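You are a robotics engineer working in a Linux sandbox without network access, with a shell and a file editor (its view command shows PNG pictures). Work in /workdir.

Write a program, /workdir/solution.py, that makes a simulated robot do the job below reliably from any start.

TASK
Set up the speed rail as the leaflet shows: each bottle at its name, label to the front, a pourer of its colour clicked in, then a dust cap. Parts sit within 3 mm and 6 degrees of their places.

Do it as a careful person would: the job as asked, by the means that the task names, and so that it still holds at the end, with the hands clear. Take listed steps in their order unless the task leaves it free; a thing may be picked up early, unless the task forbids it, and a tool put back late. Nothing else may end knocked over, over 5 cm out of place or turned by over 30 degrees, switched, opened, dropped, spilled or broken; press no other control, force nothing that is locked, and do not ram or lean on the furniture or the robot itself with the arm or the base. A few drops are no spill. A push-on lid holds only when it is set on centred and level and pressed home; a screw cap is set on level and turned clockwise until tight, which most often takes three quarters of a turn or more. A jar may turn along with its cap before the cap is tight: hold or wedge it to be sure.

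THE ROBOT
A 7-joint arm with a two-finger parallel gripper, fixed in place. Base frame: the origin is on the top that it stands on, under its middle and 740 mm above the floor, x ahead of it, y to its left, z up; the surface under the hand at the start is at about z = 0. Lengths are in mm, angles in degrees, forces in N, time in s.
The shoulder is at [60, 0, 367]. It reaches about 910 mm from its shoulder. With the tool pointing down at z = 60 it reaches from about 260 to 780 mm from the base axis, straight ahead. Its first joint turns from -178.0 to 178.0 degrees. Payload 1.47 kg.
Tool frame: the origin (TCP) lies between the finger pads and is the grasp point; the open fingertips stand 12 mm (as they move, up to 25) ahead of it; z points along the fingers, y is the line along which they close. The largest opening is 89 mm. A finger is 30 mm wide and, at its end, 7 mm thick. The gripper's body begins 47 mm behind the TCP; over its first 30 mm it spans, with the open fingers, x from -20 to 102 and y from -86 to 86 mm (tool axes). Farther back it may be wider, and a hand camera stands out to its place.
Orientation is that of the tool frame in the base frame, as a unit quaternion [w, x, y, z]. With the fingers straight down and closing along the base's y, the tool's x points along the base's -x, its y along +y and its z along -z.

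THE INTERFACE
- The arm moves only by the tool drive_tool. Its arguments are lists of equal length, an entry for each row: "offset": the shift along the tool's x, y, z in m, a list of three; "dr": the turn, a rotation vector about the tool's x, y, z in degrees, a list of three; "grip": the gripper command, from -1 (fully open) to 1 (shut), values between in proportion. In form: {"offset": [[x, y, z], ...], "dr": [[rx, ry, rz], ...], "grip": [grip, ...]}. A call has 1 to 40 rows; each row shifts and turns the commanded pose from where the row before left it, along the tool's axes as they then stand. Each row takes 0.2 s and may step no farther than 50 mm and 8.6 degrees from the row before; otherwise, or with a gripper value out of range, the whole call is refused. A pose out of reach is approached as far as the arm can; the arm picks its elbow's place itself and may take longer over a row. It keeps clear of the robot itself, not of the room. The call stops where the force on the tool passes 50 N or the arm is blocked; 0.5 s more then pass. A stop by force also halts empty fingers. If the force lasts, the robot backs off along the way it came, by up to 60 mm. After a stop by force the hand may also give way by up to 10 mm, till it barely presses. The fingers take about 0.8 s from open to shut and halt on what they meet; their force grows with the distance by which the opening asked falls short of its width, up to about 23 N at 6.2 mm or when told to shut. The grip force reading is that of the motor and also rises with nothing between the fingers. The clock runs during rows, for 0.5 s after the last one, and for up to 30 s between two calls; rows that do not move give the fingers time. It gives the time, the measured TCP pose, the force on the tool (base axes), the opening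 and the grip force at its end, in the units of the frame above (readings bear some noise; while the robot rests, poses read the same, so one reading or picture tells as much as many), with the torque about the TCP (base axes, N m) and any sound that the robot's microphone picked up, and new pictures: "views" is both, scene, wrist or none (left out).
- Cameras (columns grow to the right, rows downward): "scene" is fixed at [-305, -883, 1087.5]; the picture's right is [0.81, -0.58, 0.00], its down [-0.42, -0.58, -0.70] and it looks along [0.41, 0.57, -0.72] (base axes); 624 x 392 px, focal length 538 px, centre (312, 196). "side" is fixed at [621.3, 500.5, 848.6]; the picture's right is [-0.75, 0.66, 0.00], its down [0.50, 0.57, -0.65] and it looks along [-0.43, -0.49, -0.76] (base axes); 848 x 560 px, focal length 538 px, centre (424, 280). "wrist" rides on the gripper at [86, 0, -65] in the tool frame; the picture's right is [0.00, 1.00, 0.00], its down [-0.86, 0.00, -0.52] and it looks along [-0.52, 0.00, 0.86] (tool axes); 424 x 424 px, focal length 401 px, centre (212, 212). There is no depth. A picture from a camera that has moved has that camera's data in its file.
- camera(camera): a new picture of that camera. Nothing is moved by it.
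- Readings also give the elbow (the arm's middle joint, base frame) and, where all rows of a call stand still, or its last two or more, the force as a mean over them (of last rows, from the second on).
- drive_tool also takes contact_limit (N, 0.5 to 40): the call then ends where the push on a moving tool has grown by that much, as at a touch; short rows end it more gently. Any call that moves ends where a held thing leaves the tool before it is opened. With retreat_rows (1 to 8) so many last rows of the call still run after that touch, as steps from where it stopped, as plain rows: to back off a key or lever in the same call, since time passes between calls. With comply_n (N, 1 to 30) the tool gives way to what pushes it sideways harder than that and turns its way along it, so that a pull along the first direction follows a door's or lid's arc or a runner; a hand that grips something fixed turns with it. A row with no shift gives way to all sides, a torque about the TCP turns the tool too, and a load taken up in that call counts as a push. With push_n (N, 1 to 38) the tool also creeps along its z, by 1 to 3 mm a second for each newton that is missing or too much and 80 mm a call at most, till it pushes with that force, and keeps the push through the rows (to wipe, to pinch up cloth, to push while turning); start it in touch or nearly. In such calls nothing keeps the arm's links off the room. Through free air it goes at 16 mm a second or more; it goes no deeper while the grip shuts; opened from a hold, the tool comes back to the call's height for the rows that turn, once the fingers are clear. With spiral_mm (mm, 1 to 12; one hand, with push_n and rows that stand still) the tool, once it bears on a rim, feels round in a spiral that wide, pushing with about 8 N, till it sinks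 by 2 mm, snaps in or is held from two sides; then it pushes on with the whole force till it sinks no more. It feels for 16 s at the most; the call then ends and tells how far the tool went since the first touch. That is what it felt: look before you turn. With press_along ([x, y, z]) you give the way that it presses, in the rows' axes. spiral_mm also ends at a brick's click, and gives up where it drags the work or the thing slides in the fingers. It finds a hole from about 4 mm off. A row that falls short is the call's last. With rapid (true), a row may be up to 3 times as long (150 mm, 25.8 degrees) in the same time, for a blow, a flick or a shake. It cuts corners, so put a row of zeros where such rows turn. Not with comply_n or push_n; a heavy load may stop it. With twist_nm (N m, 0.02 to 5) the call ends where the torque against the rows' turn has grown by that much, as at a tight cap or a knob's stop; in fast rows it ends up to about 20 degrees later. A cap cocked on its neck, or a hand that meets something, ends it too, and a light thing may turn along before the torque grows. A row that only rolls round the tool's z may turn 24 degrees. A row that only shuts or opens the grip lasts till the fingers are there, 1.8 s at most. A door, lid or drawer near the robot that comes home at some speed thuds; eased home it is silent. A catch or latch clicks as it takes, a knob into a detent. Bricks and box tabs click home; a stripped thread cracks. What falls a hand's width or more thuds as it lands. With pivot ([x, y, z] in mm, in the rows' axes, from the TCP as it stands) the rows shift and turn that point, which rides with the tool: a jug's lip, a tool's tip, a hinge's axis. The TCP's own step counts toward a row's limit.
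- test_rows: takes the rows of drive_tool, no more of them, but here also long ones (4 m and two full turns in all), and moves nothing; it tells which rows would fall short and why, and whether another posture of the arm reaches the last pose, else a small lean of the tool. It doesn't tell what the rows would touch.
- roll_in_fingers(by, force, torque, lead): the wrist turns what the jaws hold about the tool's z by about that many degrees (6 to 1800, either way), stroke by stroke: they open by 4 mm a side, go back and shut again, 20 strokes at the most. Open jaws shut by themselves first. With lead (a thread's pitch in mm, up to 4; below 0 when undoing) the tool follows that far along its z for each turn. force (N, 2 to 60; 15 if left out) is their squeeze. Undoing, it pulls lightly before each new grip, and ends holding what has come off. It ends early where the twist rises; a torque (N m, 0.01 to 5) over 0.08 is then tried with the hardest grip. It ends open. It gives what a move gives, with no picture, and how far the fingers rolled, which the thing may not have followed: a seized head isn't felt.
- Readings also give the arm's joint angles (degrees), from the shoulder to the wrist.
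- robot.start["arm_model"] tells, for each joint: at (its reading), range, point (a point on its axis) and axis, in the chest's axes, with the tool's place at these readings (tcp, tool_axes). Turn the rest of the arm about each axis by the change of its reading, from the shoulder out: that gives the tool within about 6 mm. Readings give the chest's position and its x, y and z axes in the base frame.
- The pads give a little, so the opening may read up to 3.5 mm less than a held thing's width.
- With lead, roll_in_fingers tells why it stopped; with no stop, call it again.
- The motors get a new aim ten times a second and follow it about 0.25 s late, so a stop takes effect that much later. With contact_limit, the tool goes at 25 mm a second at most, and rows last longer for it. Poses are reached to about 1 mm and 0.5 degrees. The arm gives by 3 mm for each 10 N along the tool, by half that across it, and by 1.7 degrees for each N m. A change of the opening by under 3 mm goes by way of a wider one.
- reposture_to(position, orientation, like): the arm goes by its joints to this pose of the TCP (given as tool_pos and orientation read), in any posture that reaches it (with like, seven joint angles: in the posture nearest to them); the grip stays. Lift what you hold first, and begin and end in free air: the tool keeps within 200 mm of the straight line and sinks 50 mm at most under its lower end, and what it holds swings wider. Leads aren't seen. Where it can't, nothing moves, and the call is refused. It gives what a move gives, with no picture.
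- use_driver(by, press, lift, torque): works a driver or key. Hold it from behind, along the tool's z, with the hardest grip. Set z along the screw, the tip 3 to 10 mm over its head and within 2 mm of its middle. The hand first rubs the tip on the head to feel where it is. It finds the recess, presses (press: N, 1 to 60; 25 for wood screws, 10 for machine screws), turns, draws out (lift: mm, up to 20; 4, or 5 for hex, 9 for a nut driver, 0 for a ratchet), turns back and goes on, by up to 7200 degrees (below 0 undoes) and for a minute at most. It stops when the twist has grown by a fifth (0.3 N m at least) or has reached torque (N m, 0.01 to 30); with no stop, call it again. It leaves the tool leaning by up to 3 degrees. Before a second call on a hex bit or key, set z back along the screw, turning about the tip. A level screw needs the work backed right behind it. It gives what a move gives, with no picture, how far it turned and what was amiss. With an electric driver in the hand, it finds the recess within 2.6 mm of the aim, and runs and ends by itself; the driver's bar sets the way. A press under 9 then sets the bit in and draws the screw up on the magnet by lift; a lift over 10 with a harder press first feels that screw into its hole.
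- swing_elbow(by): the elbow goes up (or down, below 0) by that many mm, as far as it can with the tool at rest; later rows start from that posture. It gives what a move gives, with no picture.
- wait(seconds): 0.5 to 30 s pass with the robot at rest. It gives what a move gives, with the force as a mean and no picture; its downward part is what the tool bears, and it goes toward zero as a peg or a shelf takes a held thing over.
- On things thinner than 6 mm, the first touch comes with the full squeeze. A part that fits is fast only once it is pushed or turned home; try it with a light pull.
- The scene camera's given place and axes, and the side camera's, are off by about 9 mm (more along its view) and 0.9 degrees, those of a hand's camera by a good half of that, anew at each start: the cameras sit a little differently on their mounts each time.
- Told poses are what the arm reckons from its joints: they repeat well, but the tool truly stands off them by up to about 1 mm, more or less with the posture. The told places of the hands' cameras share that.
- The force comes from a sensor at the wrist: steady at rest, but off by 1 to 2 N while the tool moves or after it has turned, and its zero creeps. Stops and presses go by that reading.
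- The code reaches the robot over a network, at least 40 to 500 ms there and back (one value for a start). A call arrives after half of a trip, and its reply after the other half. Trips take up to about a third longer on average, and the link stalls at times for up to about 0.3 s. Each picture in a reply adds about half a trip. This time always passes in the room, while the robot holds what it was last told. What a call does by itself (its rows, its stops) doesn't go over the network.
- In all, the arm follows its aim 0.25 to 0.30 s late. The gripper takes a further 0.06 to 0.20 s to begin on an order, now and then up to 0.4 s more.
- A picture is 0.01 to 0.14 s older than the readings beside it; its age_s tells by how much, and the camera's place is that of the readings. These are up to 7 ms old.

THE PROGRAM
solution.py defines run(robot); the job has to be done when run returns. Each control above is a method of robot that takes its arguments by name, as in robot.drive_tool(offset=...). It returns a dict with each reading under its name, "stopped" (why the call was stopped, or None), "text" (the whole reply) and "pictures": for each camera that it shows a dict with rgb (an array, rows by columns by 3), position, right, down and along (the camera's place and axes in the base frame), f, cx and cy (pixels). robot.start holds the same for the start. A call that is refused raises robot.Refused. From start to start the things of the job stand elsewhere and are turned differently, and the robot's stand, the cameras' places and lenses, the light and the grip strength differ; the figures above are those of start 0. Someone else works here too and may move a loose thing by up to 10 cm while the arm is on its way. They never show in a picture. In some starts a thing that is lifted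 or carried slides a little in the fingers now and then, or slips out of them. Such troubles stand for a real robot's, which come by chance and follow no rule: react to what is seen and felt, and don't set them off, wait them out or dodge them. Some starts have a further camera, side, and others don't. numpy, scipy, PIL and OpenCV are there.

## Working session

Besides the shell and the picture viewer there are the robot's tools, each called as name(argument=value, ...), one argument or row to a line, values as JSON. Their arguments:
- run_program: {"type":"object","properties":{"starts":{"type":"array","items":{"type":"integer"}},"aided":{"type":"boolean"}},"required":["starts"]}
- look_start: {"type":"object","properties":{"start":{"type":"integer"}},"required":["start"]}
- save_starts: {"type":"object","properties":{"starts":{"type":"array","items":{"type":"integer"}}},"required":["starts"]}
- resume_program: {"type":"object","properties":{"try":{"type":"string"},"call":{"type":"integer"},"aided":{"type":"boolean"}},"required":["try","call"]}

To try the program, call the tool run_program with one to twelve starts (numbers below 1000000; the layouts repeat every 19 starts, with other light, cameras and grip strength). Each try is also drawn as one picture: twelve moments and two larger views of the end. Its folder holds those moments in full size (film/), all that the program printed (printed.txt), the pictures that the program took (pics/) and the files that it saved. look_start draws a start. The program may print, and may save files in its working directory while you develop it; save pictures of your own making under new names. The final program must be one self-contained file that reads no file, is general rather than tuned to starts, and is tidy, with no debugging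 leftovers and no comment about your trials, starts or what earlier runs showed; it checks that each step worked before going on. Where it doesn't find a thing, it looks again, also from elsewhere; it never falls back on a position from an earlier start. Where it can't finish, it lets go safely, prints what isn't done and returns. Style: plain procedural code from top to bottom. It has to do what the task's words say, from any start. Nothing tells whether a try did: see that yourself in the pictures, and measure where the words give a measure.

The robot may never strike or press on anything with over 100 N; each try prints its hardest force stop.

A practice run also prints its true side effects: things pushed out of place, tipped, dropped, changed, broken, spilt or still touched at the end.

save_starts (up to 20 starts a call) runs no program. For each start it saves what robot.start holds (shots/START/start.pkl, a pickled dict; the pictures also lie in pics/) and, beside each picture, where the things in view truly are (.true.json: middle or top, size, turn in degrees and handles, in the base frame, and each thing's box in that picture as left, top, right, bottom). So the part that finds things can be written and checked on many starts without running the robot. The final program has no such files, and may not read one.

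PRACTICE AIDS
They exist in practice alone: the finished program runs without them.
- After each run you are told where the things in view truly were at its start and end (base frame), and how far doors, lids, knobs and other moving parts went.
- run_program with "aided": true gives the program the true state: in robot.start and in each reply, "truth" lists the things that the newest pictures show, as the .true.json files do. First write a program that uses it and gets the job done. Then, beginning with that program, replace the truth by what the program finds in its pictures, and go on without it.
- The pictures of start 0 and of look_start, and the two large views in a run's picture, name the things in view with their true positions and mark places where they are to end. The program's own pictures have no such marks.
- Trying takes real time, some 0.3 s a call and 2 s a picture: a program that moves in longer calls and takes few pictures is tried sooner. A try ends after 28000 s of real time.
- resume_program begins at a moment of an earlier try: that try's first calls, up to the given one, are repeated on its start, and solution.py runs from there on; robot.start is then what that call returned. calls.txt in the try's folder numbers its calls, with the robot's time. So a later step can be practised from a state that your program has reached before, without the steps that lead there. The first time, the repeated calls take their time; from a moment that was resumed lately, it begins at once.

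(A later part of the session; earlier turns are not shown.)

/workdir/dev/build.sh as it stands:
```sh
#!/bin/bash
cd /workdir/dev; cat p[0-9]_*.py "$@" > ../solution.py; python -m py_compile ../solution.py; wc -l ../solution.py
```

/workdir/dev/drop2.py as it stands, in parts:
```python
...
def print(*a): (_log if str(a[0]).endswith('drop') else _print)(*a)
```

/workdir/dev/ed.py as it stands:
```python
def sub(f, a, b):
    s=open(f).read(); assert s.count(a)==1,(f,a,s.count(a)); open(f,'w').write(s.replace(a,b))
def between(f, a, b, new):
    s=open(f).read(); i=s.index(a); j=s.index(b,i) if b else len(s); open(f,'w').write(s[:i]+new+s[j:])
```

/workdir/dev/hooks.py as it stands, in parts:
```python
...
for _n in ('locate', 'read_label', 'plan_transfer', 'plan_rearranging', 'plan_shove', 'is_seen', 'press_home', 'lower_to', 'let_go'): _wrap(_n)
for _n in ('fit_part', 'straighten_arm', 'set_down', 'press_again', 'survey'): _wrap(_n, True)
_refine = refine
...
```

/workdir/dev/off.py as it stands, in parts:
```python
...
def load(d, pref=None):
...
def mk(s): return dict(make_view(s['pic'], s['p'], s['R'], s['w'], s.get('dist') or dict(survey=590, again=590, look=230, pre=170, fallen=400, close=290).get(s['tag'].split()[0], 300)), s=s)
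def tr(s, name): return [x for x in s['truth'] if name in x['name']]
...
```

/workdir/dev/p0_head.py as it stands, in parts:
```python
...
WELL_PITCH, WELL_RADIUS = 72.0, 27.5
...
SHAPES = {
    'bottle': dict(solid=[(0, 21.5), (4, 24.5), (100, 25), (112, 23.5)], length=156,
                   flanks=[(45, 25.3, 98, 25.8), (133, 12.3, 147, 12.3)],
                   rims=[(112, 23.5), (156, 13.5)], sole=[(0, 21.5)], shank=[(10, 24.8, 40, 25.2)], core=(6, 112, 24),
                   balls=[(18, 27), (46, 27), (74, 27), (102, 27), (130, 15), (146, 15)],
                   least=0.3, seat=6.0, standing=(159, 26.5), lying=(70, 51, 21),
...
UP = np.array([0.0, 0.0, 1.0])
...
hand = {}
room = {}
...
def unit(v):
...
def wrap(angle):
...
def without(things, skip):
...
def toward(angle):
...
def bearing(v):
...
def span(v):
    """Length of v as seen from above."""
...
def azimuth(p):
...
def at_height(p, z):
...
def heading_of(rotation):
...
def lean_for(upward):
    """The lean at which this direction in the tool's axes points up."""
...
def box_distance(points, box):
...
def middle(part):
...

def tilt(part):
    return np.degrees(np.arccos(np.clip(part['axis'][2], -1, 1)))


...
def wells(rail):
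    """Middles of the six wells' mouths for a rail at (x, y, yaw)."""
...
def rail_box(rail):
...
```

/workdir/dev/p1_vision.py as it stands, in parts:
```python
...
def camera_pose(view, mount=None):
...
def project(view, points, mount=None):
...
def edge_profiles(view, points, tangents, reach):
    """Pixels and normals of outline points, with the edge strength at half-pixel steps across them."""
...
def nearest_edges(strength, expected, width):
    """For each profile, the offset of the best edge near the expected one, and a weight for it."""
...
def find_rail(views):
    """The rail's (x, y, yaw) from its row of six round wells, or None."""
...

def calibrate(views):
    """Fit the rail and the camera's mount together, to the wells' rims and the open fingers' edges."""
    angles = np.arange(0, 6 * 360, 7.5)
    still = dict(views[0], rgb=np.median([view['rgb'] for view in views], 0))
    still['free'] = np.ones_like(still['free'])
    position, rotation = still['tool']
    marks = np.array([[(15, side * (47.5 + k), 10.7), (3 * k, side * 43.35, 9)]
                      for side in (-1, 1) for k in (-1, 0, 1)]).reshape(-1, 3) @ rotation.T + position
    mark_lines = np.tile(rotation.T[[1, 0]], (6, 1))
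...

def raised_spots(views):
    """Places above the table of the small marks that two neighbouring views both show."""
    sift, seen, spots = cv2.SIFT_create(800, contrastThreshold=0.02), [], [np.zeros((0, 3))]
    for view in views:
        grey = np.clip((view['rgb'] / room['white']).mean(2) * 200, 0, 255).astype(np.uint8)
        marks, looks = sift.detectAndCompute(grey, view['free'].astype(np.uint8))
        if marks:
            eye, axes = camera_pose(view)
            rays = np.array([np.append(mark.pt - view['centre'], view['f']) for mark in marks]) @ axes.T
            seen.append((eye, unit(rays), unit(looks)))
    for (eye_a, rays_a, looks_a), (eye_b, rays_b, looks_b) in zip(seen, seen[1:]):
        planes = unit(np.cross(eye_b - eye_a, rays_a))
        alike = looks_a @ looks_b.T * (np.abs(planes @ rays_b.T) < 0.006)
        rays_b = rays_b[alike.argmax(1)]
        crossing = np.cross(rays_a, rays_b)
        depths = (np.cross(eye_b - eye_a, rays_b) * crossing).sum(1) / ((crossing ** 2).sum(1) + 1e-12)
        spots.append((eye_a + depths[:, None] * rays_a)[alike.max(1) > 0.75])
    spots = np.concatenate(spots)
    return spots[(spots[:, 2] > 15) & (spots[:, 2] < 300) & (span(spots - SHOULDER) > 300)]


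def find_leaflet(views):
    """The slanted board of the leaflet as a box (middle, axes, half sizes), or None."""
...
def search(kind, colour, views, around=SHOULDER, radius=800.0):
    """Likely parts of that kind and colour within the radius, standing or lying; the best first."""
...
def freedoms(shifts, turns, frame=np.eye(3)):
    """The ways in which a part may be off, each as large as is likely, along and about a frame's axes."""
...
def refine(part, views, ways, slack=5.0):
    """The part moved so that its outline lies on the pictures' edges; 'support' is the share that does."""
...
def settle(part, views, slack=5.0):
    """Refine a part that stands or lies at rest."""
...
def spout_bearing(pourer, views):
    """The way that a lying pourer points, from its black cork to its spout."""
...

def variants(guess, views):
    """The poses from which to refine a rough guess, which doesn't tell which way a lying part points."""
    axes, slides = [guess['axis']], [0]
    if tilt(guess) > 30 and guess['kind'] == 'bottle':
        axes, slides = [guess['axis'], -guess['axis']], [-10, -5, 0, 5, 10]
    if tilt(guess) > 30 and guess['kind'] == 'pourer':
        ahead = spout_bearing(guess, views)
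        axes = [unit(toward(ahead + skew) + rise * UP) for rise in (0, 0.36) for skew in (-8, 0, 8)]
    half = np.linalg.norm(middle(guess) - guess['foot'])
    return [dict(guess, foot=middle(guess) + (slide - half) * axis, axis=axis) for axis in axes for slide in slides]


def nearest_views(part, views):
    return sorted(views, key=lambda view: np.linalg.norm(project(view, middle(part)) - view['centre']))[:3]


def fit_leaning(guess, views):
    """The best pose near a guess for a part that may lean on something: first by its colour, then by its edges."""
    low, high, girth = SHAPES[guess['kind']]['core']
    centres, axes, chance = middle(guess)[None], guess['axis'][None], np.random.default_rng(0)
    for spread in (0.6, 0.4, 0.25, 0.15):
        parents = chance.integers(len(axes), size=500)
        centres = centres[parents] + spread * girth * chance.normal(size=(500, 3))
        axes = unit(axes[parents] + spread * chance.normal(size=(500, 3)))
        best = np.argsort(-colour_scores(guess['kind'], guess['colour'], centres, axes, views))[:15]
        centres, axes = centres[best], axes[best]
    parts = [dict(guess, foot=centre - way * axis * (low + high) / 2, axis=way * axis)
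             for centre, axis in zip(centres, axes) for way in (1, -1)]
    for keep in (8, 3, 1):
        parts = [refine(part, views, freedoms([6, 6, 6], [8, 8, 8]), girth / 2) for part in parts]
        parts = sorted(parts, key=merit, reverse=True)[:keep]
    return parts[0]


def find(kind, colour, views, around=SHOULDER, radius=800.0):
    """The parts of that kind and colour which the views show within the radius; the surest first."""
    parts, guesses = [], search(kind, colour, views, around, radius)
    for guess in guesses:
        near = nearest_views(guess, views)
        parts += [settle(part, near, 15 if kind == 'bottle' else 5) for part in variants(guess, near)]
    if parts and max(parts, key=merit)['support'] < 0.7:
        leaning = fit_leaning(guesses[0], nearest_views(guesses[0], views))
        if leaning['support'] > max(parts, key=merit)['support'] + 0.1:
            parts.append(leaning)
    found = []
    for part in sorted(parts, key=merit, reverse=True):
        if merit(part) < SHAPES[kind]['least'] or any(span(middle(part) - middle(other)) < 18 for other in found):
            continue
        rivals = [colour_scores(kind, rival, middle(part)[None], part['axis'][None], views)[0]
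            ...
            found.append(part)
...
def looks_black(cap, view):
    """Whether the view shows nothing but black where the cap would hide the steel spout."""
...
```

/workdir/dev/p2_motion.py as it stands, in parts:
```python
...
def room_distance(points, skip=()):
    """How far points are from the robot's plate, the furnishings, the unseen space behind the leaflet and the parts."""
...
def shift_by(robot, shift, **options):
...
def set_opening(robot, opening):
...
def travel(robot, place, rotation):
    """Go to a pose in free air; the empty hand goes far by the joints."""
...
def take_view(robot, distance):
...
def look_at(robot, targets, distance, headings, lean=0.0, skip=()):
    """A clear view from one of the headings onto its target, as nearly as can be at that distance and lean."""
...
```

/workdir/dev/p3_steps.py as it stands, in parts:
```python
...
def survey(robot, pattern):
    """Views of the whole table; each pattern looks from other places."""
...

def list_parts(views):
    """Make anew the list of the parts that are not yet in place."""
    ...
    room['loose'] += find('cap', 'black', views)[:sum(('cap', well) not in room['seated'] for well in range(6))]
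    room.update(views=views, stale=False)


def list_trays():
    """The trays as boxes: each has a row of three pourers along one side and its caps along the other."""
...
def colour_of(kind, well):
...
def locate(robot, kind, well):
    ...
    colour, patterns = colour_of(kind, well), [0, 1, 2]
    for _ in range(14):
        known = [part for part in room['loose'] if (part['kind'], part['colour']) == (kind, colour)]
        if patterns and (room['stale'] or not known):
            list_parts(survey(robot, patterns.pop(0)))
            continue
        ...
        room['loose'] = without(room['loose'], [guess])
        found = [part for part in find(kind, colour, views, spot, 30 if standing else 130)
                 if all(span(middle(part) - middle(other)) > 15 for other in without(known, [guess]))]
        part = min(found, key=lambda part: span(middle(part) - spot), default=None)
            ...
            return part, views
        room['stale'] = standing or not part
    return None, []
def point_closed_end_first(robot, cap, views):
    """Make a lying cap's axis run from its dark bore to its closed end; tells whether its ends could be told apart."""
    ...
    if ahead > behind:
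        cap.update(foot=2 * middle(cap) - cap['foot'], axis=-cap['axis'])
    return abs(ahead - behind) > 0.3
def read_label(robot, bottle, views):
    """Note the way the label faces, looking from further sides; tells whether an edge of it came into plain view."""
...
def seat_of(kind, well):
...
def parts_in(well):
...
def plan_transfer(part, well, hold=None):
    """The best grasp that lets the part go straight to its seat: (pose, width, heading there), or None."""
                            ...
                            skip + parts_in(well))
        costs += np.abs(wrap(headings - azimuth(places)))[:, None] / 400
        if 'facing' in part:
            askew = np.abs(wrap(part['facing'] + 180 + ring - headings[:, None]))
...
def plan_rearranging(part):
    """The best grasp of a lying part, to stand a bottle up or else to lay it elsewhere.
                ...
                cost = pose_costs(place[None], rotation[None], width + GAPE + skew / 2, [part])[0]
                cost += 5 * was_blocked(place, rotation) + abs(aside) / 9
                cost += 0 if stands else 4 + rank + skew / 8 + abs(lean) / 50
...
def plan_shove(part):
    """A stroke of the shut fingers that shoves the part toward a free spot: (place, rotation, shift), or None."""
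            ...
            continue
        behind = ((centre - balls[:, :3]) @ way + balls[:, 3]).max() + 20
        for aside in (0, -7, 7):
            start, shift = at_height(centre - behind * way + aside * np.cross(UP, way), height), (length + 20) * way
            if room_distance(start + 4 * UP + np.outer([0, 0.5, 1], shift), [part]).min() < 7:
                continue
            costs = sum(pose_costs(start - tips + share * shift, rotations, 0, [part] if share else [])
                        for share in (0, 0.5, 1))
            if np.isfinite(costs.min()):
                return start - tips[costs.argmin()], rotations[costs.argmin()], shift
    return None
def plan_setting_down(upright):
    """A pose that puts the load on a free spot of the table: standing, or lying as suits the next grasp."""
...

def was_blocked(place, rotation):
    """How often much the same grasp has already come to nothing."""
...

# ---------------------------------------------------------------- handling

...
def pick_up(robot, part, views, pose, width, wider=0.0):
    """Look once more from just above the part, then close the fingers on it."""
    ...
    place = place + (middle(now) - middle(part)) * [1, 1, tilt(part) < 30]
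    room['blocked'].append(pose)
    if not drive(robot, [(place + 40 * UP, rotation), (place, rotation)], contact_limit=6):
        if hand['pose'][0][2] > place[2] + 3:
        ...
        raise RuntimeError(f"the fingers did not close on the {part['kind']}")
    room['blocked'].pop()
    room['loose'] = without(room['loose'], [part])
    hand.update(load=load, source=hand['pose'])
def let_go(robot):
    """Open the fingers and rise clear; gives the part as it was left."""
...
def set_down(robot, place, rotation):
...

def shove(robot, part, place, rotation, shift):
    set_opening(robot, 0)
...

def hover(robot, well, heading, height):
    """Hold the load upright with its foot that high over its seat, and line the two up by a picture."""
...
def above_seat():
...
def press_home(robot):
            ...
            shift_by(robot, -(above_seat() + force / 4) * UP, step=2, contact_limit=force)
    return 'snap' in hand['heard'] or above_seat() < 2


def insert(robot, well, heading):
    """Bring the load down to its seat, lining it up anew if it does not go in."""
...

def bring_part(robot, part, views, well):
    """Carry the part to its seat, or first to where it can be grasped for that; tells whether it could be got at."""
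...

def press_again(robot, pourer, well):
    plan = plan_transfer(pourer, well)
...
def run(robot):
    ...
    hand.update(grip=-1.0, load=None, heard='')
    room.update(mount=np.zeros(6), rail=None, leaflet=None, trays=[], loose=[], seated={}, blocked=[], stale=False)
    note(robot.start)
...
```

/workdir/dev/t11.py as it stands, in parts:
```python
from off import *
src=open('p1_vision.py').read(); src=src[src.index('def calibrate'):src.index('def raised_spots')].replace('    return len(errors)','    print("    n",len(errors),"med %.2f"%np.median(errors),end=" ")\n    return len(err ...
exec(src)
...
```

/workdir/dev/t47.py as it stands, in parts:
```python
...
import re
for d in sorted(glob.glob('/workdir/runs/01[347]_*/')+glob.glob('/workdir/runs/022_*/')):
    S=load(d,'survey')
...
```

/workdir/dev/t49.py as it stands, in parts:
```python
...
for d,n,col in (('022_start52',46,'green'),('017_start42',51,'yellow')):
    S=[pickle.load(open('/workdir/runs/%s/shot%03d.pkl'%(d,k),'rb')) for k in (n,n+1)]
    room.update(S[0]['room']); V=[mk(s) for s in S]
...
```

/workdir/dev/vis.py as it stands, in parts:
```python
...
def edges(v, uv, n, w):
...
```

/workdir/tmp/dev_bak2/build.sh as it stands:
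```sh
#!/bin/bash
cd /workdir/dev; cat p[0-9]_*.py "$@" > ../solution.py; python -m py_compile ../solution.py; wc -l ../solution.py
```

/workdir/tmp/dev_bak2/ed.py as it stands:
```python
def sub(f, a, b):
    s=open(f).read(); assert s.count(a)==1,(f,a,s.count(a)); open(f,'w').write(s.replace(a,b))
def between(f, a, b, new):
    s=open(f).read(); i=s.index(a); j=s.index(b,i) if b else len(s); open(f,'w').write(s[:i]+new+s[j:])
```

View /workdir/tmp/m.png

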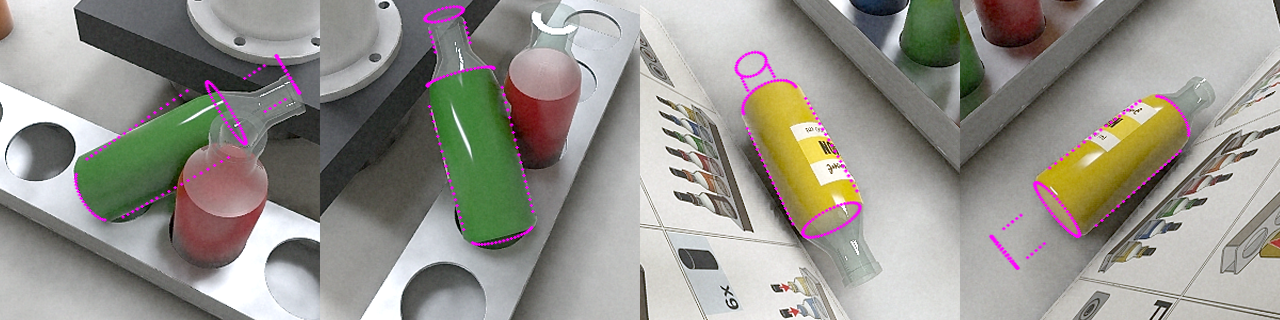

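```bash
cd /workdir/dev && python - <<'E'
from ed import *
sub('p0_head.py','core=(6, 112, 24)','core=(2, 112, 24)')
sub('p0_head.py','''def tilt(part):''','''def end_for_end(part):
    return dict(part, foot=2 * middle(part) - part['foot'], axis=-part['axis'])


def tilt(part):''')
sub('p3_steps.py',"cap.update(foot=2 * middle(cap) - cap['foot'], axis=-cap['axis'])","cap.update(end_for_end(cap))")
between('p1_vision.py','def variants(','def nearest_views','''def fit_resting(guess, views):
    """The best pose near a rough guess, which doesn't tell which way a lying part points."""
    if tilt(guess) > 30 and guess['kind'] == 'pourer':
        ahead, half = spout_bearing(guess, views), np.linalg.norm(middle(guess) - guess['foot'])
        axes = [unit(toward(ahead + skew) + rise * UP) for rise in (0, 0.36) for skew in (-8, 0, 8)]
        return max((settle(dict(guess, foot=middle(guess) - half * axis, axis=axis), views) for axis in axes), key=merit)
    if tilt(guess) > 30 and guess['kind'] == 'bottle':
        parts = [settle(part, views, slack) for part in (guess, end_for_end(guess)) for slack in (7, 15)]
        return max(parts + [settle(end_for_end(part), views) for part in parts], key=merit)
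    return settle(guess, views, 15 if guess['kind'] == 'bottle' else 5)


''')
sub('p1_vision.py','''    parts, guesses = [], search(kind, colour, views, around, radius)
    for guess in guesses:
        near = nearest_views(guess, views)
        parts += [settle(part, near, 15 if kind == 'bottle' else 5) for part in variants(guess, near)]
''','''    guesses = search(kind, colour, views, around, radius)
    parts = [fit_resting(guess, nearest_views(guess, views)) for guess in guesses]
''')
sub('p1_vision.py','''    parts = [dict(guess, foot=centre - way * axis * (low + high) / 2, axis=way * axis)
             for centre, axis in zip(centres, axes) for way in (1, -1)]
    for keep in (8, 3, 1):
        parts = [refine(part, views, freedoms([6, 6, 6], [8, 8, 8]), girth / 2) for part in parts]
''','''    parts = [dict(guess, foot=centre - axis * (low + high) / 2, axis=axis) for centre, axis in zip(centres, axes)]
    for keep in (5, 2, 1):
        parts += [end_for_end(part) for part in parts]
        parts = [refine(part, views, freedoms([6, 6, 6], [8, 8, 8]), 3 + girth / 6) for part in parts]
''')
E
python t49.py; time python t41.py bottle
```

```text
1.2947163581848145 [(array([205.54, -16.51,  69.  ]), np.float32(0.6679863)), (array([229.54, -32.51,  60.  ]), np.float32(0.51787215))] [192.49   1.13  80.55] 66.7424545826215 0.7508563 0.8370694 {'name': 'lime syrup bottle', 'centre': [192.0, 2.0, 80.0], 'size': [52.0, 52.0, 156.0], 'yaw': -119.0, 'tilt': 67, 'foot_top_z': [16.0, 144.0]}
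1.2239415645599365 [(array([439.2 ,  49.76,  27.  ]), np.float32(0.7868237)), (array([455.2 ,  73.76,  60.  ]), np.float32(0.47180682))] [447.99  67.96  29.25] 83.24734481295445 0.8227559 0.59182906 {'name': 'lemon syrup bottle', 'centre': [440.0, 73.0, 24.0], 'size': [52.0, 52.0, 156.0], 'yaw': 1.0, 'tilt': 92, 'foot_top_z': [-14.0, 62.0]}
013_start0 41 yellow bottle t91/91 0.88 0.91 [ 0.14 -0.02 -0.66] 
013_start0 44 yellow bottle t91/91 0.86 0.83 [-0.35  0.77  0.45] 
013_start19 51 yellow bottle t90/91 0.89 0.90 [ 0.55  0.   -0.87] 
013_start19 54 yellow bottle t91/91 0.87 0.86 [0.77 0.13 0.46] 
013_start35 41 yellow bottle t92/91 0.82 0.84 [ 0.05 -0.73  0.14] 
014_start19 40 yellow bottle t90/91 0.89 0.91 [ 0.59 -0.31 -0.78] 
014_start19 51 yellow bottle t91/91 0.87 0.90 [ 0.64 -0.48  0.1 ] 
014_start19 54 yellow bottle t92/91 0.84 0.81 [0.94 0.93 0.03] 
014_start19 67 yellow bottle t92/91 0.87 0.80 [1.26 1.2  0.48] 
014_start42 36 blue bottle t92/92 0.87 0.87 [-0.05 -0.23  0.04] 
014_start42 39 blue bottle t92/92 0.85 0.87 [ 0.39 -0.35  0.43] 
014_start42 50 blue bottle t92/92 0.93 0.95 [ 0.17 -0.68  0.17] 
014_start42 53 blue bottle t92/92 0.86 0.94 [ 0.62 -0.75  0.81] 
014_start42 56 blue bottle t92/92 0.86 0.93 [ 0.85 -0.81  0.31] 
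014_start42 59 blue bottle t92/92 0.93 0.91 [ 1.53 -1.53  1.69] 
014_start42 62 blue bottle t92/92 0.85 0.89 [ 1.05 -0.5   1.01] 
014_start45 52 yellow bottle t91/91 0.88 0.90 [-0.39  0.4   0.9 ] 
014_start45 55 yellow bottle t91/91 0.88 0.86 [-0.56  0.23  0.79] 
014_start45 66 yellow bottle t92/92 0.86 0.89 [-0.79  0.1   0.29] 
014_start45 69 yellow bottle t92/92 0.86 0.89 [0.16 0.98 0.57] 
017_start19 47 yellow bottle t90/91 0.89 0.91 [ 0.65 -0.11 -0.61] 
017_start19 50 yellow bottle t91/91 0.88 0.80 [0.7  0.45 0.13] 
017_start41 64 orange bottle t92/91 0.87 0.78 [-0.24 -0.03 -0.3 ] 
017_start42 51 yellow bottle t92/92 0.82 0.84 [ 1.12 -0.7  -0.29] 
017_start42 70 yellow bottle t92/92 0.82 0.86 [ 1.3  -0.55  0.01] 
017_start44 33 orange bottle t90/90 0.90 0.83 [ 0.29  0.3  -0.17] 
017_start45 91 yellow bottle t92/91 0.91 0.78 [-0.3  -0.03 -0.4 ] 
017_start45 94 yellow bottle t92/91 0.87 0.86 [-1.2   0.73  0.91] 
022_start50 25 orange bottle t91/90 0.61 0.67 [ 1.85 -0.04  0.64] 
022_start50 27 orange bottle t91/91 0.81 0.74 [0.83 0.29 1.21] 
022_start50 41 orange bottle t90/90 0.78 0.61 [ 1.1  -0.84  1.38] 
022_start50 44 orange bottle t91/91 0.83 0.85 [ 0.17 -1.99  1.94] 
022_start50 72 green bottle t83/83 0.75 0.81 [ 1.23  0.45 -0.56] 
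022_start50 97 blue bottle t92/92 0.80 0.80 [ 0.97 -0.37  1.22] 
022_start50 100 blue bottle t93/92 0.83 0.81 [ 1.58 -1.32  1.02] 
022_start50 111 blue bottle t93/92 0.83 0.81 [ 1.87 -0.59  0.77] 
022_start51 31 green bottle t93/92 0.81 0.77 [ 0.45  0.29 -0.52] 
022_start51 33 green bottle t92/92 0.68 0.74 [-0.02  0.78 -0.39] 
022_start51 74 blue bottle t92/91 0.84 0.85 [-0.28  0.16  0.28] 
022_start52 136 yellow bottle t92/91 0.87 0.87 [-0.15  0.13  0.16] 
022_start53 26 blue bottle t92/91 0.89 0.78 [ 0.77 -0.87  0.15] 
022_start53 29 blue bottle t92/91 0.86 0.86 [ 0.28 -0.03  0.3 ] 
022_start53 61 red bottle t92/92 0.82 0.86 [ 0.04 -0.1  -0.47] 
022_start53 64 red bottle t92/92 0.85 0.86 [-0.47  0.04  0.26] 
real	0m34.680s
user	0m34.721s
sys	0m0.336s
```

```bash
cd /workdir/dev && python - <<'E'
from ed import *
between('p1_vision.py','def calibrate(','def raised_spots','''def calibrate(views, doubt=1.0):
    """Fit the rail and the camera's mount together, to the empty wells' rims and the open fingers' edges.

    The doubt scales how far the mount may still be off. Tells whether the fit was good; only then it is taken over.
    """
    angles = np.arange(0, 6 * 360, 7.5)
    empty = np.repeat([('bottle', well) not in room['seated'] for well in range(6)], len(angles) // 6)
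    still = dict(views[0], rgb=np.median([view['rgb'] for view in views], 0))
    still['free'] = np.ones_like(still['free'])
    position, rotation = still['tool']
    marks = np.array([[(15, side * (47.5 + k), 10.7), (3 * k, side * 43.35, 9)]
                      for side in (-1, 1) for k in (-1, 0, 1)]).reshape(-1, 3) @ rotation.T + position
    mark_lines = np.tile(rotation.T[[1, 0]], (6, 1))
    guess = start = np.append(room['mount'], room['rail'])
    leeway = np.append(doubt * np.repeat([8, 0.8], 3), [20, 20, 2])

    def rims(rail):
        return np.repeat(wells(rail), len(angles) // 6, 0) + WELL_RADIUS * toward(rail[2] + angles)

    def misfit(x):
        return np.concatenate([(x - start) / leeway] + [
            ((project(view, marks if view is still else rims(x[6:]), x[:6]) - found) * normals).sum(1) * weights
            for view, found, normals, weights in seen])

    for width in (12, 8, 5, 3, 2, 2):
        room['mount'], rail = guess[:6], guess[6:]
        seen, rays = [], toward(rail[2] + angles)
        for view in views + [still]:
            points, lines = (marks, mark_lines) if view is still else (rims(rail), np.cross(UP, rays))
            reach = max(width, 6) if view is still else width
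            pixels, normals, strength = edge_profiles(view, points, lines, reach + 2)
            offsets, weights = nearest_edges(strength, 0, reach)
            weights = weights * ((width < 8) / 2 if view is still else empty)
            if view is not still and width < 4:
                weights = weights * ((unit(camera_pose(view)[0] - points) * rays).sum(1) > -0.1) / 2
            seen.append((view, pixels + offsets[:, None] * normals, normals, weights))
        fit = least_squares(misfit, guess, x_scale=leeway, loss='soft_l1', f_scale=width / 8)
        guess, errors = fit.x, np.abs(fit.fun[fit.fun != 0])
    good = len(errors) > 12 + empty.sum() and np.median(errors) < 0.2 and np.linalg.norm(guess[:3]) < 40
    room['mount'], room['rail'] = np.split(guess if good else start, [6])
    return good


''')
E
cat > t50.py <<'E'
from off import *
for d in sorted(glob.glob('/workdir/runs/01[47]_*/')+glob.glob('/workdir/runs/022_*/')):
    S=load(d,'survey')
    first=[pickle.load(open(d+'shot%03d.pkl'%k,'rb')) for k in range(1,15)]
    old=first[-1]['room']; room.update(old); V=[mk(s) for s in first[:13]]
    room.update(mount=np.zeros(6),seated={}); room['rail']=find_rail(V[:8]); a=calibrate(V[:8]); b=calibrate(V[8:]+V[:8])
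    print(d[14:-1],a,b,'dm',room['mount']-old['mount'],'dw %.2f'%span(wells(room['rail'])-wells(old['rail'])).max())
    for k in range(8,len(S)-7,8):
        room.update(S[k]['room']); e=[('bottle',w) not in room['seated'] for w in range(6)]
        if not any(e): break
        w0=wells(room['rail']); y0=room['rail'][2]
        ok=calibrate([mk(s) for s in S[k:k+8]],0.001); t=(tr(S[k+3],'rail') or [dict(centre=0,yaw=0)])[0]
        print('    ',S[k]['n'],ok,sum(e),span(wells(room['rail'])-w0)[e],'dyaw %.2f'%(room['rail'][2]-y0),room['rail'],t['centre'],t['yaw'])
        if k>90: break
E
time python t50.py
```

```text
014_start19 True True dm [ 0.04  0.01  0.04  0.   -0.    0.01] dw 0.01
     43 True 1 [0.39] dyaw -0.00 [253.12 -99.54 -87.78] [253.0, -99.0, 21.0] -88.0
     59 True 1 [0.5] dyaw -0.01 [253.04 -99.62 -87.78] [253.0, -99.0, 21.0] -88.0
014_start41 True True dm [ 0.01  0.01  0.    0.   -0.   -0.  ] dw 0.01
     29 True 4 [0.48 0.35 0.27 0.28] dyaw 0.13 [ 251.41  101.97 -102.37] [252.0, 103.0, 21.0] -102.0
014_start42 True True dm [ 0.01  0.01 -0.01  0.   -0.   -0.  ] dw 0.01
     28 True 4 [0.27 0.25 0.19 0.17] dyaw -0.02 [294.02  47.41 -83.83] [293.0, 48.0, 21.0] -84.0
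     42 True 4 [0.21 0.21 0.24 0.24] dyaw 0.01 [293.98  47.28 -83.81] [293.0, 48.0, 21.0] -84.0
014_start44 True True dm [ 0.  0.  0. -0. -0. -0.] dw 0.00
     17 True 6 [0.12 0.12 0.12 0.11 0.11 0.1 ] dyaw -0.00 [253.89  -1.89 -76.84] [254.0, -2.0, 21.0] -77.0
014_start45 True True dm [ 0.01  0.01 -0.02  0.   -0.    0.01] dw 0.05
     44 True 1 [0.63] dyaw -0.01 [274.12  -0.49 -85.85] [275.0, 0.0, 21.0] -86.0
     58 True 1 [0.68] dyaw -0.01 [274.05  -0.5  -85.85] [275.0, 0.0, 21.0] -86.0
014_start47 True True dm [-0.02 -0.01 -0.   -0.    0.    0.01] dw 0.03
017_start19 True True dm [ 0.01  0.01  0.02  0.   -0.    0.  ] dw 0.01
017_start41 True True dm [ 0.01  0.01 -0.01  0.   -0.   -0.  ] dw 0.01
     25 True 5 [0.24 0.24 0.25 0.25 0.26] dyaw 0.00 [ 251.66  102.22 -102.37] [252.0, 103.0, 21.0] -102.0
     56 True 2 [0.23 0.27] dyaw 0.04 [ 251.72  102.15 -102.33] [252.0, 103.0, 21.0] -102.0
017_start42 True True dm [ 0.01 -0.01 -0.02 -0.   -0.   -0.01] dw 0.02
     43 True 2 [0.58 0.18] dyaw -0.12 [294.02  47.5  -83.84] [293.0, 48.0, 21.0] -84.0
     133 True 1 [0.3] dyaw -0.01 [293.54  47.4  -83.73] [293.0, 48.0, 21.0] -84.0
017_start44 True True dm [ 0.01  0.01  0.    0.   -0.    0.  ] dw 0.00
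     25 True 5 [0.35 0.35 0.35 0.35 0.36] dyaw -0.01 [253.94  -1.57 -76.91] [254.0, -2.0, 21.0] -77.0
017_start45 True True dm [ 0.03  0.01 -0.02  0.   -0.01  0.01] dw 0.05
     28 True 5 [0.33 0.27 0.32 0.41 0.51] dyaw -0.10 [274.28   0.15 -85.96] [275.0, 0.0, 21.0] -86.0
     38 True 5 [0.27 0.24 0.24 0.26 0.3 ] dyaw -0.05 [274.38   0.12 -85.91] [275.0, 0.0, 21.0] -86.0
     46 False 5 [0. 0. 0. 0. 0.] dyaw 0.00 [274.42  -0.11 -85.86] [275.0, 0.0, 21.0] -86.0
     54 True 5 [0.22 0.13 0.17 0.26 0.37] dyaw -0.09 [274.33  -0.01 -85.94] [275.0, 0.0, 21.0] -86.0
     83 True 2 [0.54 0.93] dyaw -0.18 [274.15  -0.48 -86.04] [275.0, 0.0, 21.0] -86.0
     109 True 1 [0.26] dyaw 0.00 [274.54  -0.34 -85.85] [275.0, 0.0, 21.0] -86.0
     117 False 1 [0.] dyaw 0.00 [274.42  -0.11 -85.86] [275.0, 0.0, 21.0] -86.0
     125 False 1 [0.] dyaw 0.00 [274.42  -0.11 -85.86] [275.0, 0.0, 21.0] -86.0
     165 True 1 [0.56] dyaw -0.00 [274.17  -0.6  -85.86] [275.0, 0.0, 21.0] -86.0
     179 True 1 [0.72] dyaw -0.00 [274.04  -0.72 -85.86] [275.0, 0.0, 21.0] -86.0
017_start48 True True dm [-0.02  0.01 -0.02  0.    0.    0.  ] dw 0.01
022_start50 True True dm [-0. -0. -0. -0.  0.  0.] dw 0.01
     17 True 6 [0.33 0.33 0.34 0.34 0.35 0.35] dyaw -0.01 [ 252.5  -100.3   -90.82] [252.0, -101.0, 21.0] -91.0
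     64 True 3 [3.33 4.36 5.4 ] dyaw -0.83 [ 249.91 -100.37  -91.64] [249.0, -101.0, 21.0] -92.0
     89 True 2 [4.2  5.14] dyaw -0.75 [ 249.92 -100.48  -91.56] [249.0, -101.0, 21.0] -92.0
     103 True 2 [4.27 5.36] dyaw -0.86 [ 250.06 -100.53  -91.67] [249.0, -101.0, 21.0] -92.0
     116 True 2 [4.12 5.18] dyaw -0.85 [ 250.19 -100.73  -91.66] [249.0, -101.0, 21.0] -92.0
     124 True 2 [4.77 5.51] dyaw -0.59 [ 249.05 -100.51  -91.4 ] [249.0, -101.0, 21.0] -92.0
     132 False 2 [0. 0.] dyaw 0.00 [ 252.71 -100.56  -90.81] [249.0, -101.0, 21.0] -92.0
     142 True 2 [4.45 5.52] dyaw -0.85 [ 249.86 -100.7   -91.66] [249.0, -101.0, 21.0] -92.0
     158 True 1 [4.49] dyaw -0.06 [ 248.35 -100.31  -90.87] [249.0, -101.0, 21.0] -92.0
     166 True 1 [4.74] dyaw -0.07 [ 248.11 -100.32  -90.88] [249.0, -101.0, 21.0] -92.0
     174 False 1 [0.] dyaw 0.00 [ 252.71 -100.56  -90.81] [249.0, -101.0, 21.0] -92.0
     185 True 1 [4.04] dyaw -0.06 [ 248.78 -100.59  -90.87] [249.0, -101.0, 21.0] -92.0
022_start51 True True dm [-0.02 -0.01  0.01  0.    0.01 -0.  ] dw 0.04
     23 True 5 [0.05 0.03 0.05 0.07 0.1 ] dyaw -0.02 [258.18  -4.47 -86.06] [258.0, -5.0, 21.0] -86.0
     45 True 4 [0.31 0.23 0.15 0.22] dyaw -0.07 [258.24  -4.32 -86.11] [258.0, -5.0, 21.0] -86.0
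     66 True 3 [0.04 0.31 0.39] dyaw -0.06 [258.01  -4.41 -86.1 ] [258.0, -5.0, 21.0] -86.0
     92 True 2 [0.77 0.44] dyaw -0.15 [258.45  -4.79 -86.18] [258.0, -5.0, 21.0] -86.0
022_start52 True True dm [ 0.01 -0.   -0.   -0.   -0.   -0.  ] dw 0.01
     17 True 6 [0.09 0.05 0.13 0.23 0.34 0.44] dyaw -0.08 [227.44   2.18 -87.56] [228.0, 2.0, 21.0] -88.0
     38 True 5 [0.31 0.22 0.1  0.13 0.21] dyaw -0.08 [227.66   2.33 -87.55] [228.0, 2.0, 21.0] -88.0
     48 True 5 [0.76 0.74 0.72 0.73 0.75] dyaw 0.07 [227.56   2.95 -87.4 ] [228.0, 2.0, 21.0] -88.0
     56 False 5 [0. 0. 0. 0. 0.] dyaw 0.00 [227.62   2.23 -87.48] [228.0, 2.0, 21.0] -88.0
     64 True 5 [0.12 0.12 0.12 0.11 0.11] dyaw -0.00 [227.71   2.3  -87.48] [228.0, 2.0, 21.0] -88.0
     78 True 5 [0.13 0.13 0.15 0.16 0.18] dyaw -0.01 [227.54   2.1  -87.49] [228.0, 2.0, 21.0] -88.0
     86 True 5 [0.57 0.5  0.46 0.5  0.58] dyaw 0.11 [227.6    2.68 -87.36] [228.0, 2.0, 21.0] -88.0
     96 False 5 [0. 0. 0. 0. 0.] dyaw 0.00 [227.62   2.23 -87.48] [228.0, 2.0, 21.0] -88.0
     111 True 4 [0.15 0.19 0.26 0.34] dyaw 0.03 [227.86   2.28 -87.45] [228.0, 2.0, 21.0] -88.0
     128 True 3 [0.15 0.16 0.19] dyaw -0.02 [227.59   2.08 -87.5 ] [228.0, 2.0, 21.0] -88.0
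     154 True 1 [0.15] dyaw 0.00 [227.76   2.24 -87.47] [228.0, 2.0, 21.0] -88.0
     164 True 1 [0.76] dyaw 0.00 [227.89   2.93 -87.47] [228.0, 2.0, 21.0] -88.0
022_start53 True True dm [-0.    0.01 -0.01  0.    0.   -0.  ] dw 0.01
     18 True 6 [0.73 0.53 0.34 0.18 0.19 0.36] dyaw 0.17 [ 229.14  101.88 -103.62] [229.0, 102.0, 21.0] -104.0
     53 True 3 [0.32 0.25 0.25] dyaw 0.12 [ 229.39  101.42 -103.67] [229.0, 102.0, 21.0] -104.0
real	0m44.912s
user	1m15.237s
sys	0m1.200s
```

```bash
cd /workdir/dev && python - <<'E'
from ed import *
f='p3_steps.py'
between(f,'def list_parts(','def list_trays','''def is_same(part, other):
    alike = (part['kind'], part['colour']) == (other['kind'], other['colour'])
    return alike and (part['kind'] != 'cap' or span(middle(part) - middle(other)) < 15)


def list_parts(views):
    """Bring the list of the parts that are not yet in place up to date; what the views miss stays on it."""
    wanted = [(kind, colour_of(kind, well)) for kind in SHAPES for well in range(6) if (kind, well) not in room['seated']]
    found = [part for sort in dict.fromkeys(wanted) for part in find(*sort, views)[:wanted.count(sort)]]
    missed = [part for part in room['loose'] if not any(is_same(part, other) for other in found)]
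    room.update(loose=found + missed, views=views, stale=False)


def take_stock(robot, pattern):
    """Survey the table anew; what fell may also have shifted the rail or the leaflet."""
    views = survey(robot, pattern)
    if pattern == 0:
        calibrate(views, doubt=0.001)
        room['leaflet'] = find_leaflet(views) or room['leaflet']
    list_parts(views)


''')
sub(f,"            list_parts(survey(robot, patterns.pop(0)))","            take_stock(robot, patterns.pop(0))")
sub(f,"""        found = [part for part in find(kind, colour, views, spot, 30 if standing else 130)
                 if all(span(middle(part) - middle(other)) > 15 for other in without(known, [guess]))]""",
"""        found = [part for part in find(kind, colour, views, spot, 30 if standing else 130)
                 if not any(is_same(part, other) for other in room['loose'])]""")
sub(f,"room['stale'] = standing or not part","room['stale'] = not part")
between(f,'def was_blocked(','# ---------------------------------------------------------------- handling','''def times_tried(places, rotations):
    """How often much the same grasps have already come to nothing."""
    return sum(((span(places - place) < 25) & (np.abs(rotations[..., 1] @ rotation[:, 1]) > 0.9)
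                for place, rotation in room['grasps']), np.zeros(places.shape[:-1]))


''')
sub(f,"5 * was_blocked(place, rotation)","5 * times_tried(place, rotation)")
sub(f,"        costs += np.abs(wrap(headings - azimuth(places)))[:, None] / 400\n","        costs += (np.abs(wrap(headings - azimuth(places))) / 400 + times_tried(places, rotations))[:, None]\n")
sub(f,"    room['blocked'].append(pose)\n","")
sub(f,"    room['blocked'].pop()\n","")
sub(f,"""        behind = ((centre - balls[:, :3]) @ way + balls[:, 3]).max() + 20
        for aside in (0, -7, 7):
            start, shift = at_height(centre - behind * way + aside * np.cross(UP, way), height), (length + 20) * way
            if room_distance(start + 4 * UP + np.outer([0, 0.5, 1], shift), [part]).min() < 7:
                continue
""","""        line = centre - np.outer(np.arange(150), way)
        behind = line[(span(line[:, None] - balls[:, :3]) < balls[:, 3] + 20).any(1)][-1]
        for aside in (0, -7, 7):
            start, shift = at_height(behind + aside * np.cross(UP, way), height), (length + 20) * way
            track = start + 4 * UP + np.outer(np.linspace(0, 1, 8), shift)
            if room_distance(track, [part]).min() < 7 or any(span(start - other) < 9 for other in room['strokes']):
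                continue
""")
sub(f,"""                return start - tips[costs.argmin()], rotations[costs.argmin()], shift""",
"""                room['strokes'].append(start)
                return start - tips[costs.argmin()], rotations[costs.argmin()], shift""")
sub(f,"or above_seat() < 2\n","or -4 < above_seat() < 2\n")
between(f,'def bring_part(','def press_again','''def carry_to_seat(robot, part, views, well):
    """Take the part straight to its seat; tells whether a grasp allows that."""
    kind, standing = part['kind'], tilt(part) < 30
    if kind == 'bottle' and standing:
        read_label(robot, part, views)
    ready = standing or kind == 'pourer' or (kind == 'cap' and point_closed_end_first(robot, part, views))
    plan = plan_transfer(part, well) if ready else None
    if plan is None or (times_tried(*plan[0]) and not standing):
        return False
    pose, width, heading = plan
    room['grasps'].append(pose)
    pick_up(robot, part, views, pose, width)
    shift_by(robot, 50 * UP, step=15)
    insert(robot, well, heading)
    part = room['seated'][kind, well] = dict(let_go(robot), foot=seat_of(kind, well), axis=UP, pressed=True)
    if kind == 'bottle':
        part['facing'] += heading - heading_of(pose[1])
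    return True


def rearrange(robot, part, views):
    """Stand a lying bottle up, or lay a lying part where it is easier to grasp; tells whether a grasp allows that."""
    plan = plan_rearranging(part) if tilt(part) > 30 else None
    if plan is None:
        return False
    pose, width, wider, stands = plan
    room['grasps'].append(pose)
    pick_up(robot, part, views, pose, width, wider)
    shift_by(robot, 60 * UP, step=15)
    room['loose'].append(set_down(robot, *plan_setting_down(stands)))
    return True


def bring_part(robot, part, views, well):
    """Get the part one step nearer to its seat, by a shove if no grasp serves; tells whether it could be got at."""
    failures = sum(span(place - middle(part)) < 70 for place, _ in room['grasps'])
    grasped = failures < 4 and (carry_to_seat(robot, part, views, well) or rearrange(robot, part, views))
    room['grasps'] = []
    return grasped or shove(robot, part) or failures >= 4


def is_seen(robot, part, well):
    """Whether a picture, from right here or else from either side, shows the part in its place."""
    length = SHAPES[part['kind']]['length']
    for aside in [None] * int(span(hand['pose'][0] - part['foot']) < 30) + [35, -35]:
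        view = take_view(robot, 160) if aside is None else look_at(
            robot, part['foot'] + 0.7 * length * UP, 220 + length / 3, [room['rail'][2] + 90 + aside], 20, parts_in(well))
        if part['kind'] == 'cap':
            if looks_black(part, view):
                return True
        else:
            seen = refine(part, [view], freedoms([0.3, 0.3, 2], [0, 0, 0]), 6)
            if seen['support'] > 0.55:
                part['proud'] = seen['foot'][2] - part['foot'][2]
                return True
    return False


''')
between(f,'def shove(','def hover','''def shove(robot, part):
    """Push the part toward a free spot with the shut fingers; tells whether there is a stroke for that."""
    plan = plan_shove(part)
    if plan is None:
        return False
    place, rotation, shift = plan
    set_opening(robot, 0)
    travel(robot, place + 55 * UP, rotation)
    if shift_by(robot, -55 * UP, contact_limit=5) or hand['pose'][0][2] < place[2] + 3:
        shift_by(robot, UP)
        shift_by(robot, shift, contact_limit=10)
        shift_by(robot, -3 * unit(shift))
        part['foot'] = part['foot'] + 0.7 * at_height(hand['pose'][0] - place, 0)
    shift_by(robot, 55 * UP, step=20)
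    return True


''')
sub(f,"blocked=[], stale=False)","stale=False)")
sub(f,'''    for _ in range(14):
        try:
            part = room['seated']''','''    room.update(grasps=[], strokes=[])
    for _ in range(14):
        try:
            part = room['seated']''')
E
grep -n "blocked" p*.py t33.py; cat t33.py | head -40
```

```text
t33.py:7:        room.update(sh[n]['room']); room.update(trays=T,blocked=[],views=V); L=list(room['loose'])
from off import *
import collections
rng=np.random.default_rng(int(sys.argv[1])); C=collections.defaultdict(collections.Counter); TT=[]
for d in sys.argv[2:]:
    sh=load('/workdir/runs/%s/'%d); room.update(sh[15]['room']); T=list_trays(); V=[mk(s) for s in sh[:8]]
    for kind,n in (('bottle',36),('pourer',65),('cap',95)):
        room.update(sh[n]['room']); room.update(trays=T,blocked=[],views=V); L=list(room['loose'])
        c,a,h=room['leaflet']; walls=dict(back=(rail_box(room['rail'])[0]+rail_box(room['rail'])[1][:,1]*42,room['rail'][2]+90),leaf=(c-a[:,1]*h[1],bearing(a[:,1])+180))
        for nm,(c,b) in walls.items():
          for flush in (1,0):
            for k in range(2):
                r=SHAPES[kind]['core'][2]+(kind=='bottle'); ax=toward(b+90+180*rng.integers(2)+(0. if flush else rng.uniform(-1,1)*(35 if kind=='bottle' else 90)))
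                m=at_height(c+toward(b+90)*rng.uniform(-170,170)+toward(b)*60,r)
                p=dict(kind=kind,colour='red',axis=ax,foot=m-ax*sum(SHAPES[kind]['core'][:2])/2); room['loose']=L
                gap=lambda:(room_distance(balls_of(p)[:,:3])-balls_of(p)[:,3]).min()
                if gap()<-1: continue
                while gap()>-0.5: p['foot']=p['foot']-toward(b)*0.7
                room['loose']=L+[p]; t=time.time()
                if plan_rearranging(p): res='grasp'
                else:
                    pl=plan_shove(p); res=pl and 'shove%d'%round(span(pl[2])); TT.append(time.time()-t)
                C[kind,nm,flush][res]+=1
for k,v in C.items(): print(k,dict(v))
print(np.percentile(TT,[50,90,100]))
```

```bash
cd /workdir/dev && sed -i 's/blocked=\[\]/grasps=[],strokes=[]/' t33.py && cat > t44.py <<'E'
from off import *
d='/workdir/runs/022_start53/'
for n,col,k0 in ((101,'yellow',93),(114,'green',106),(148,'brown',140)):
    S=[pickle.load(open(d+'shot%03d.pkl'%k,'rb')) for k in (n,n+1)]
    room.update(S[0]['room']); V=[mk(s) for s in S]
    W=[mk(pickle.load(open(d+'shot%03d.pkl'%k,'rb'))) for k in range(k0,k0+8)]
    room.update(views=W,grasps=[],strokes=[],leaflet=find_leaflet(W))
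    g=[p for p in room['loose'] if p['colour']==col and p['kind']=='pourer'][0]
    print(col,middle(g),bearing(g['axis']),'dist',box_distance(middle(g),room['leaflet']),'rail',box_distance(middle(g),rail_box(room['rail'])))
    t=time.time(); a=plan_rearranging(g); b=plan_shove(g); print(a and (a[0][0],heading_of(a[0][1]),lean_for(a[0][1][2]),a[1:]),b and (b[0],heading_of(b[1]),b[2]),time.time()-t)
d='/workdir/runs/022_start52/'
S=[pickle.load(open(d+'shot%03d.pkl'%k,'rb')) for k in range(38,48)]; room.update(S[-1]['room']); V=[mk(s) for s in S]
room.update(views=V[:8],grasps=[],strokes=[])
t=time.time(); list_parts(V[:8]); print(time.time()-t)
for p in room['loose']: print(p['colour'],p['kind'],p['foot'],'%.0f %.2f %.2f'%(tilt(p),p['score'],p['support']))
g=[p for p in room['loose'] if p['colour']=='green' and p['kind']=='bottle'][0]
t=time.time(); a=plan_rearranging(g); b=plan_shove(g); print(a and (a[0][0],heading_of(a[0][1]),lean_for(a[0][1][2]),a[1:]),b and (b[0],heading_of(b[1]),b[2]),time.time()-t)
E
python t44.py
```

```text
yellow [393.96 182.81  13.99] -86.57208827127913 dist 12.368232251711387 rail 98.5877801412955
None (array([386.57, 130.08,  30.87]), np.float64(75.00000000000001), array([ -9.57, 159.71,   0.  ])) 2.795665740966797
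green [379.95  -2.12  14.85] 8.75983099782832 dist 23.836657559571233 rail 129.0498518211815
None (array([378.32,  46.1 ,  32.72]), np.float64(120.0), array([  -3.46, -159.96,    0.  ])) 2.8677256107330322
brown [381.69  40.76  13.42] -12.376425865176884 dist 21.60293770220927 rail 120.52676711006617
None (array([362.62,  85.89,  32.72]), np.float64(-59.99999999999997), array([ 23.18, -44.3 ,   0.  ])) 2.9187896251678467
18.1278977394104
brown bottle [346.52 185.46   1.14] 0 0.80 0.83
orange bottle [ 116.89 -275.19   -0.17] 0 0.73 0.84
green bottle [244.87 -47.92  50.59] 67 0.77 0.81
blue bottle [ 423.85 -285.63   -0.53] 0 0.90 0.85
yellow bottle [108.28 266.09  -0.3 ] 0 0.74 0.84
brown pourer [ 189.67 -370.29    6.21] 0 0.90 0.91
orange pourer [431.15 405.04   3.38] 0 0.89 0.95
red pourer [330.28 469.68   3.29] 0 0.87 0.90
green pourer [ 309.75 -372.44    2.3 ] 0 0.95 0.89
blue pourer [ 249.84 -371.38    2.26] 0 0.90 0.89
yellow pourer [380.75 437.33   2.98] 0 0.87 0.90
black cap [ 248.53 -424.37   12.24] 0 0.95 0.97
black cap [ 188.65 -423.27   12.37] 0 0.94 0.95
black cap [ 308.6  -425.41   12.37] 0 0.92 0.97
black cap [285.52 422.48  11.87] 0 0.91 0.97
black cap [352.05 392.85  12.92] 0 0.86 0.97
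black cap [402.44 360.51  12.88] 0 0.86 0.95
(array([211.62, -14.67,  75.25]), np.float64(-67.43265089240293), np.float64(22.0), (51, np.float64(12.0), False)) None 1.833282470703125
```

```bash
cd /workdir && sed -i "s/'press_again', 'survey')/'press_again', 'survey', 'shove')/" dev/hooks.py && rm -rf runs/00[2-7]_* runs/01[5689]_* runs/02[01]_* runs/011_* && dev/build.sh hooks.py drop2.py && df -h /workdir | tail -1
```

```text
1552 ../solution.py
/dev/vda        252G  7.5G   74G  10% /
```

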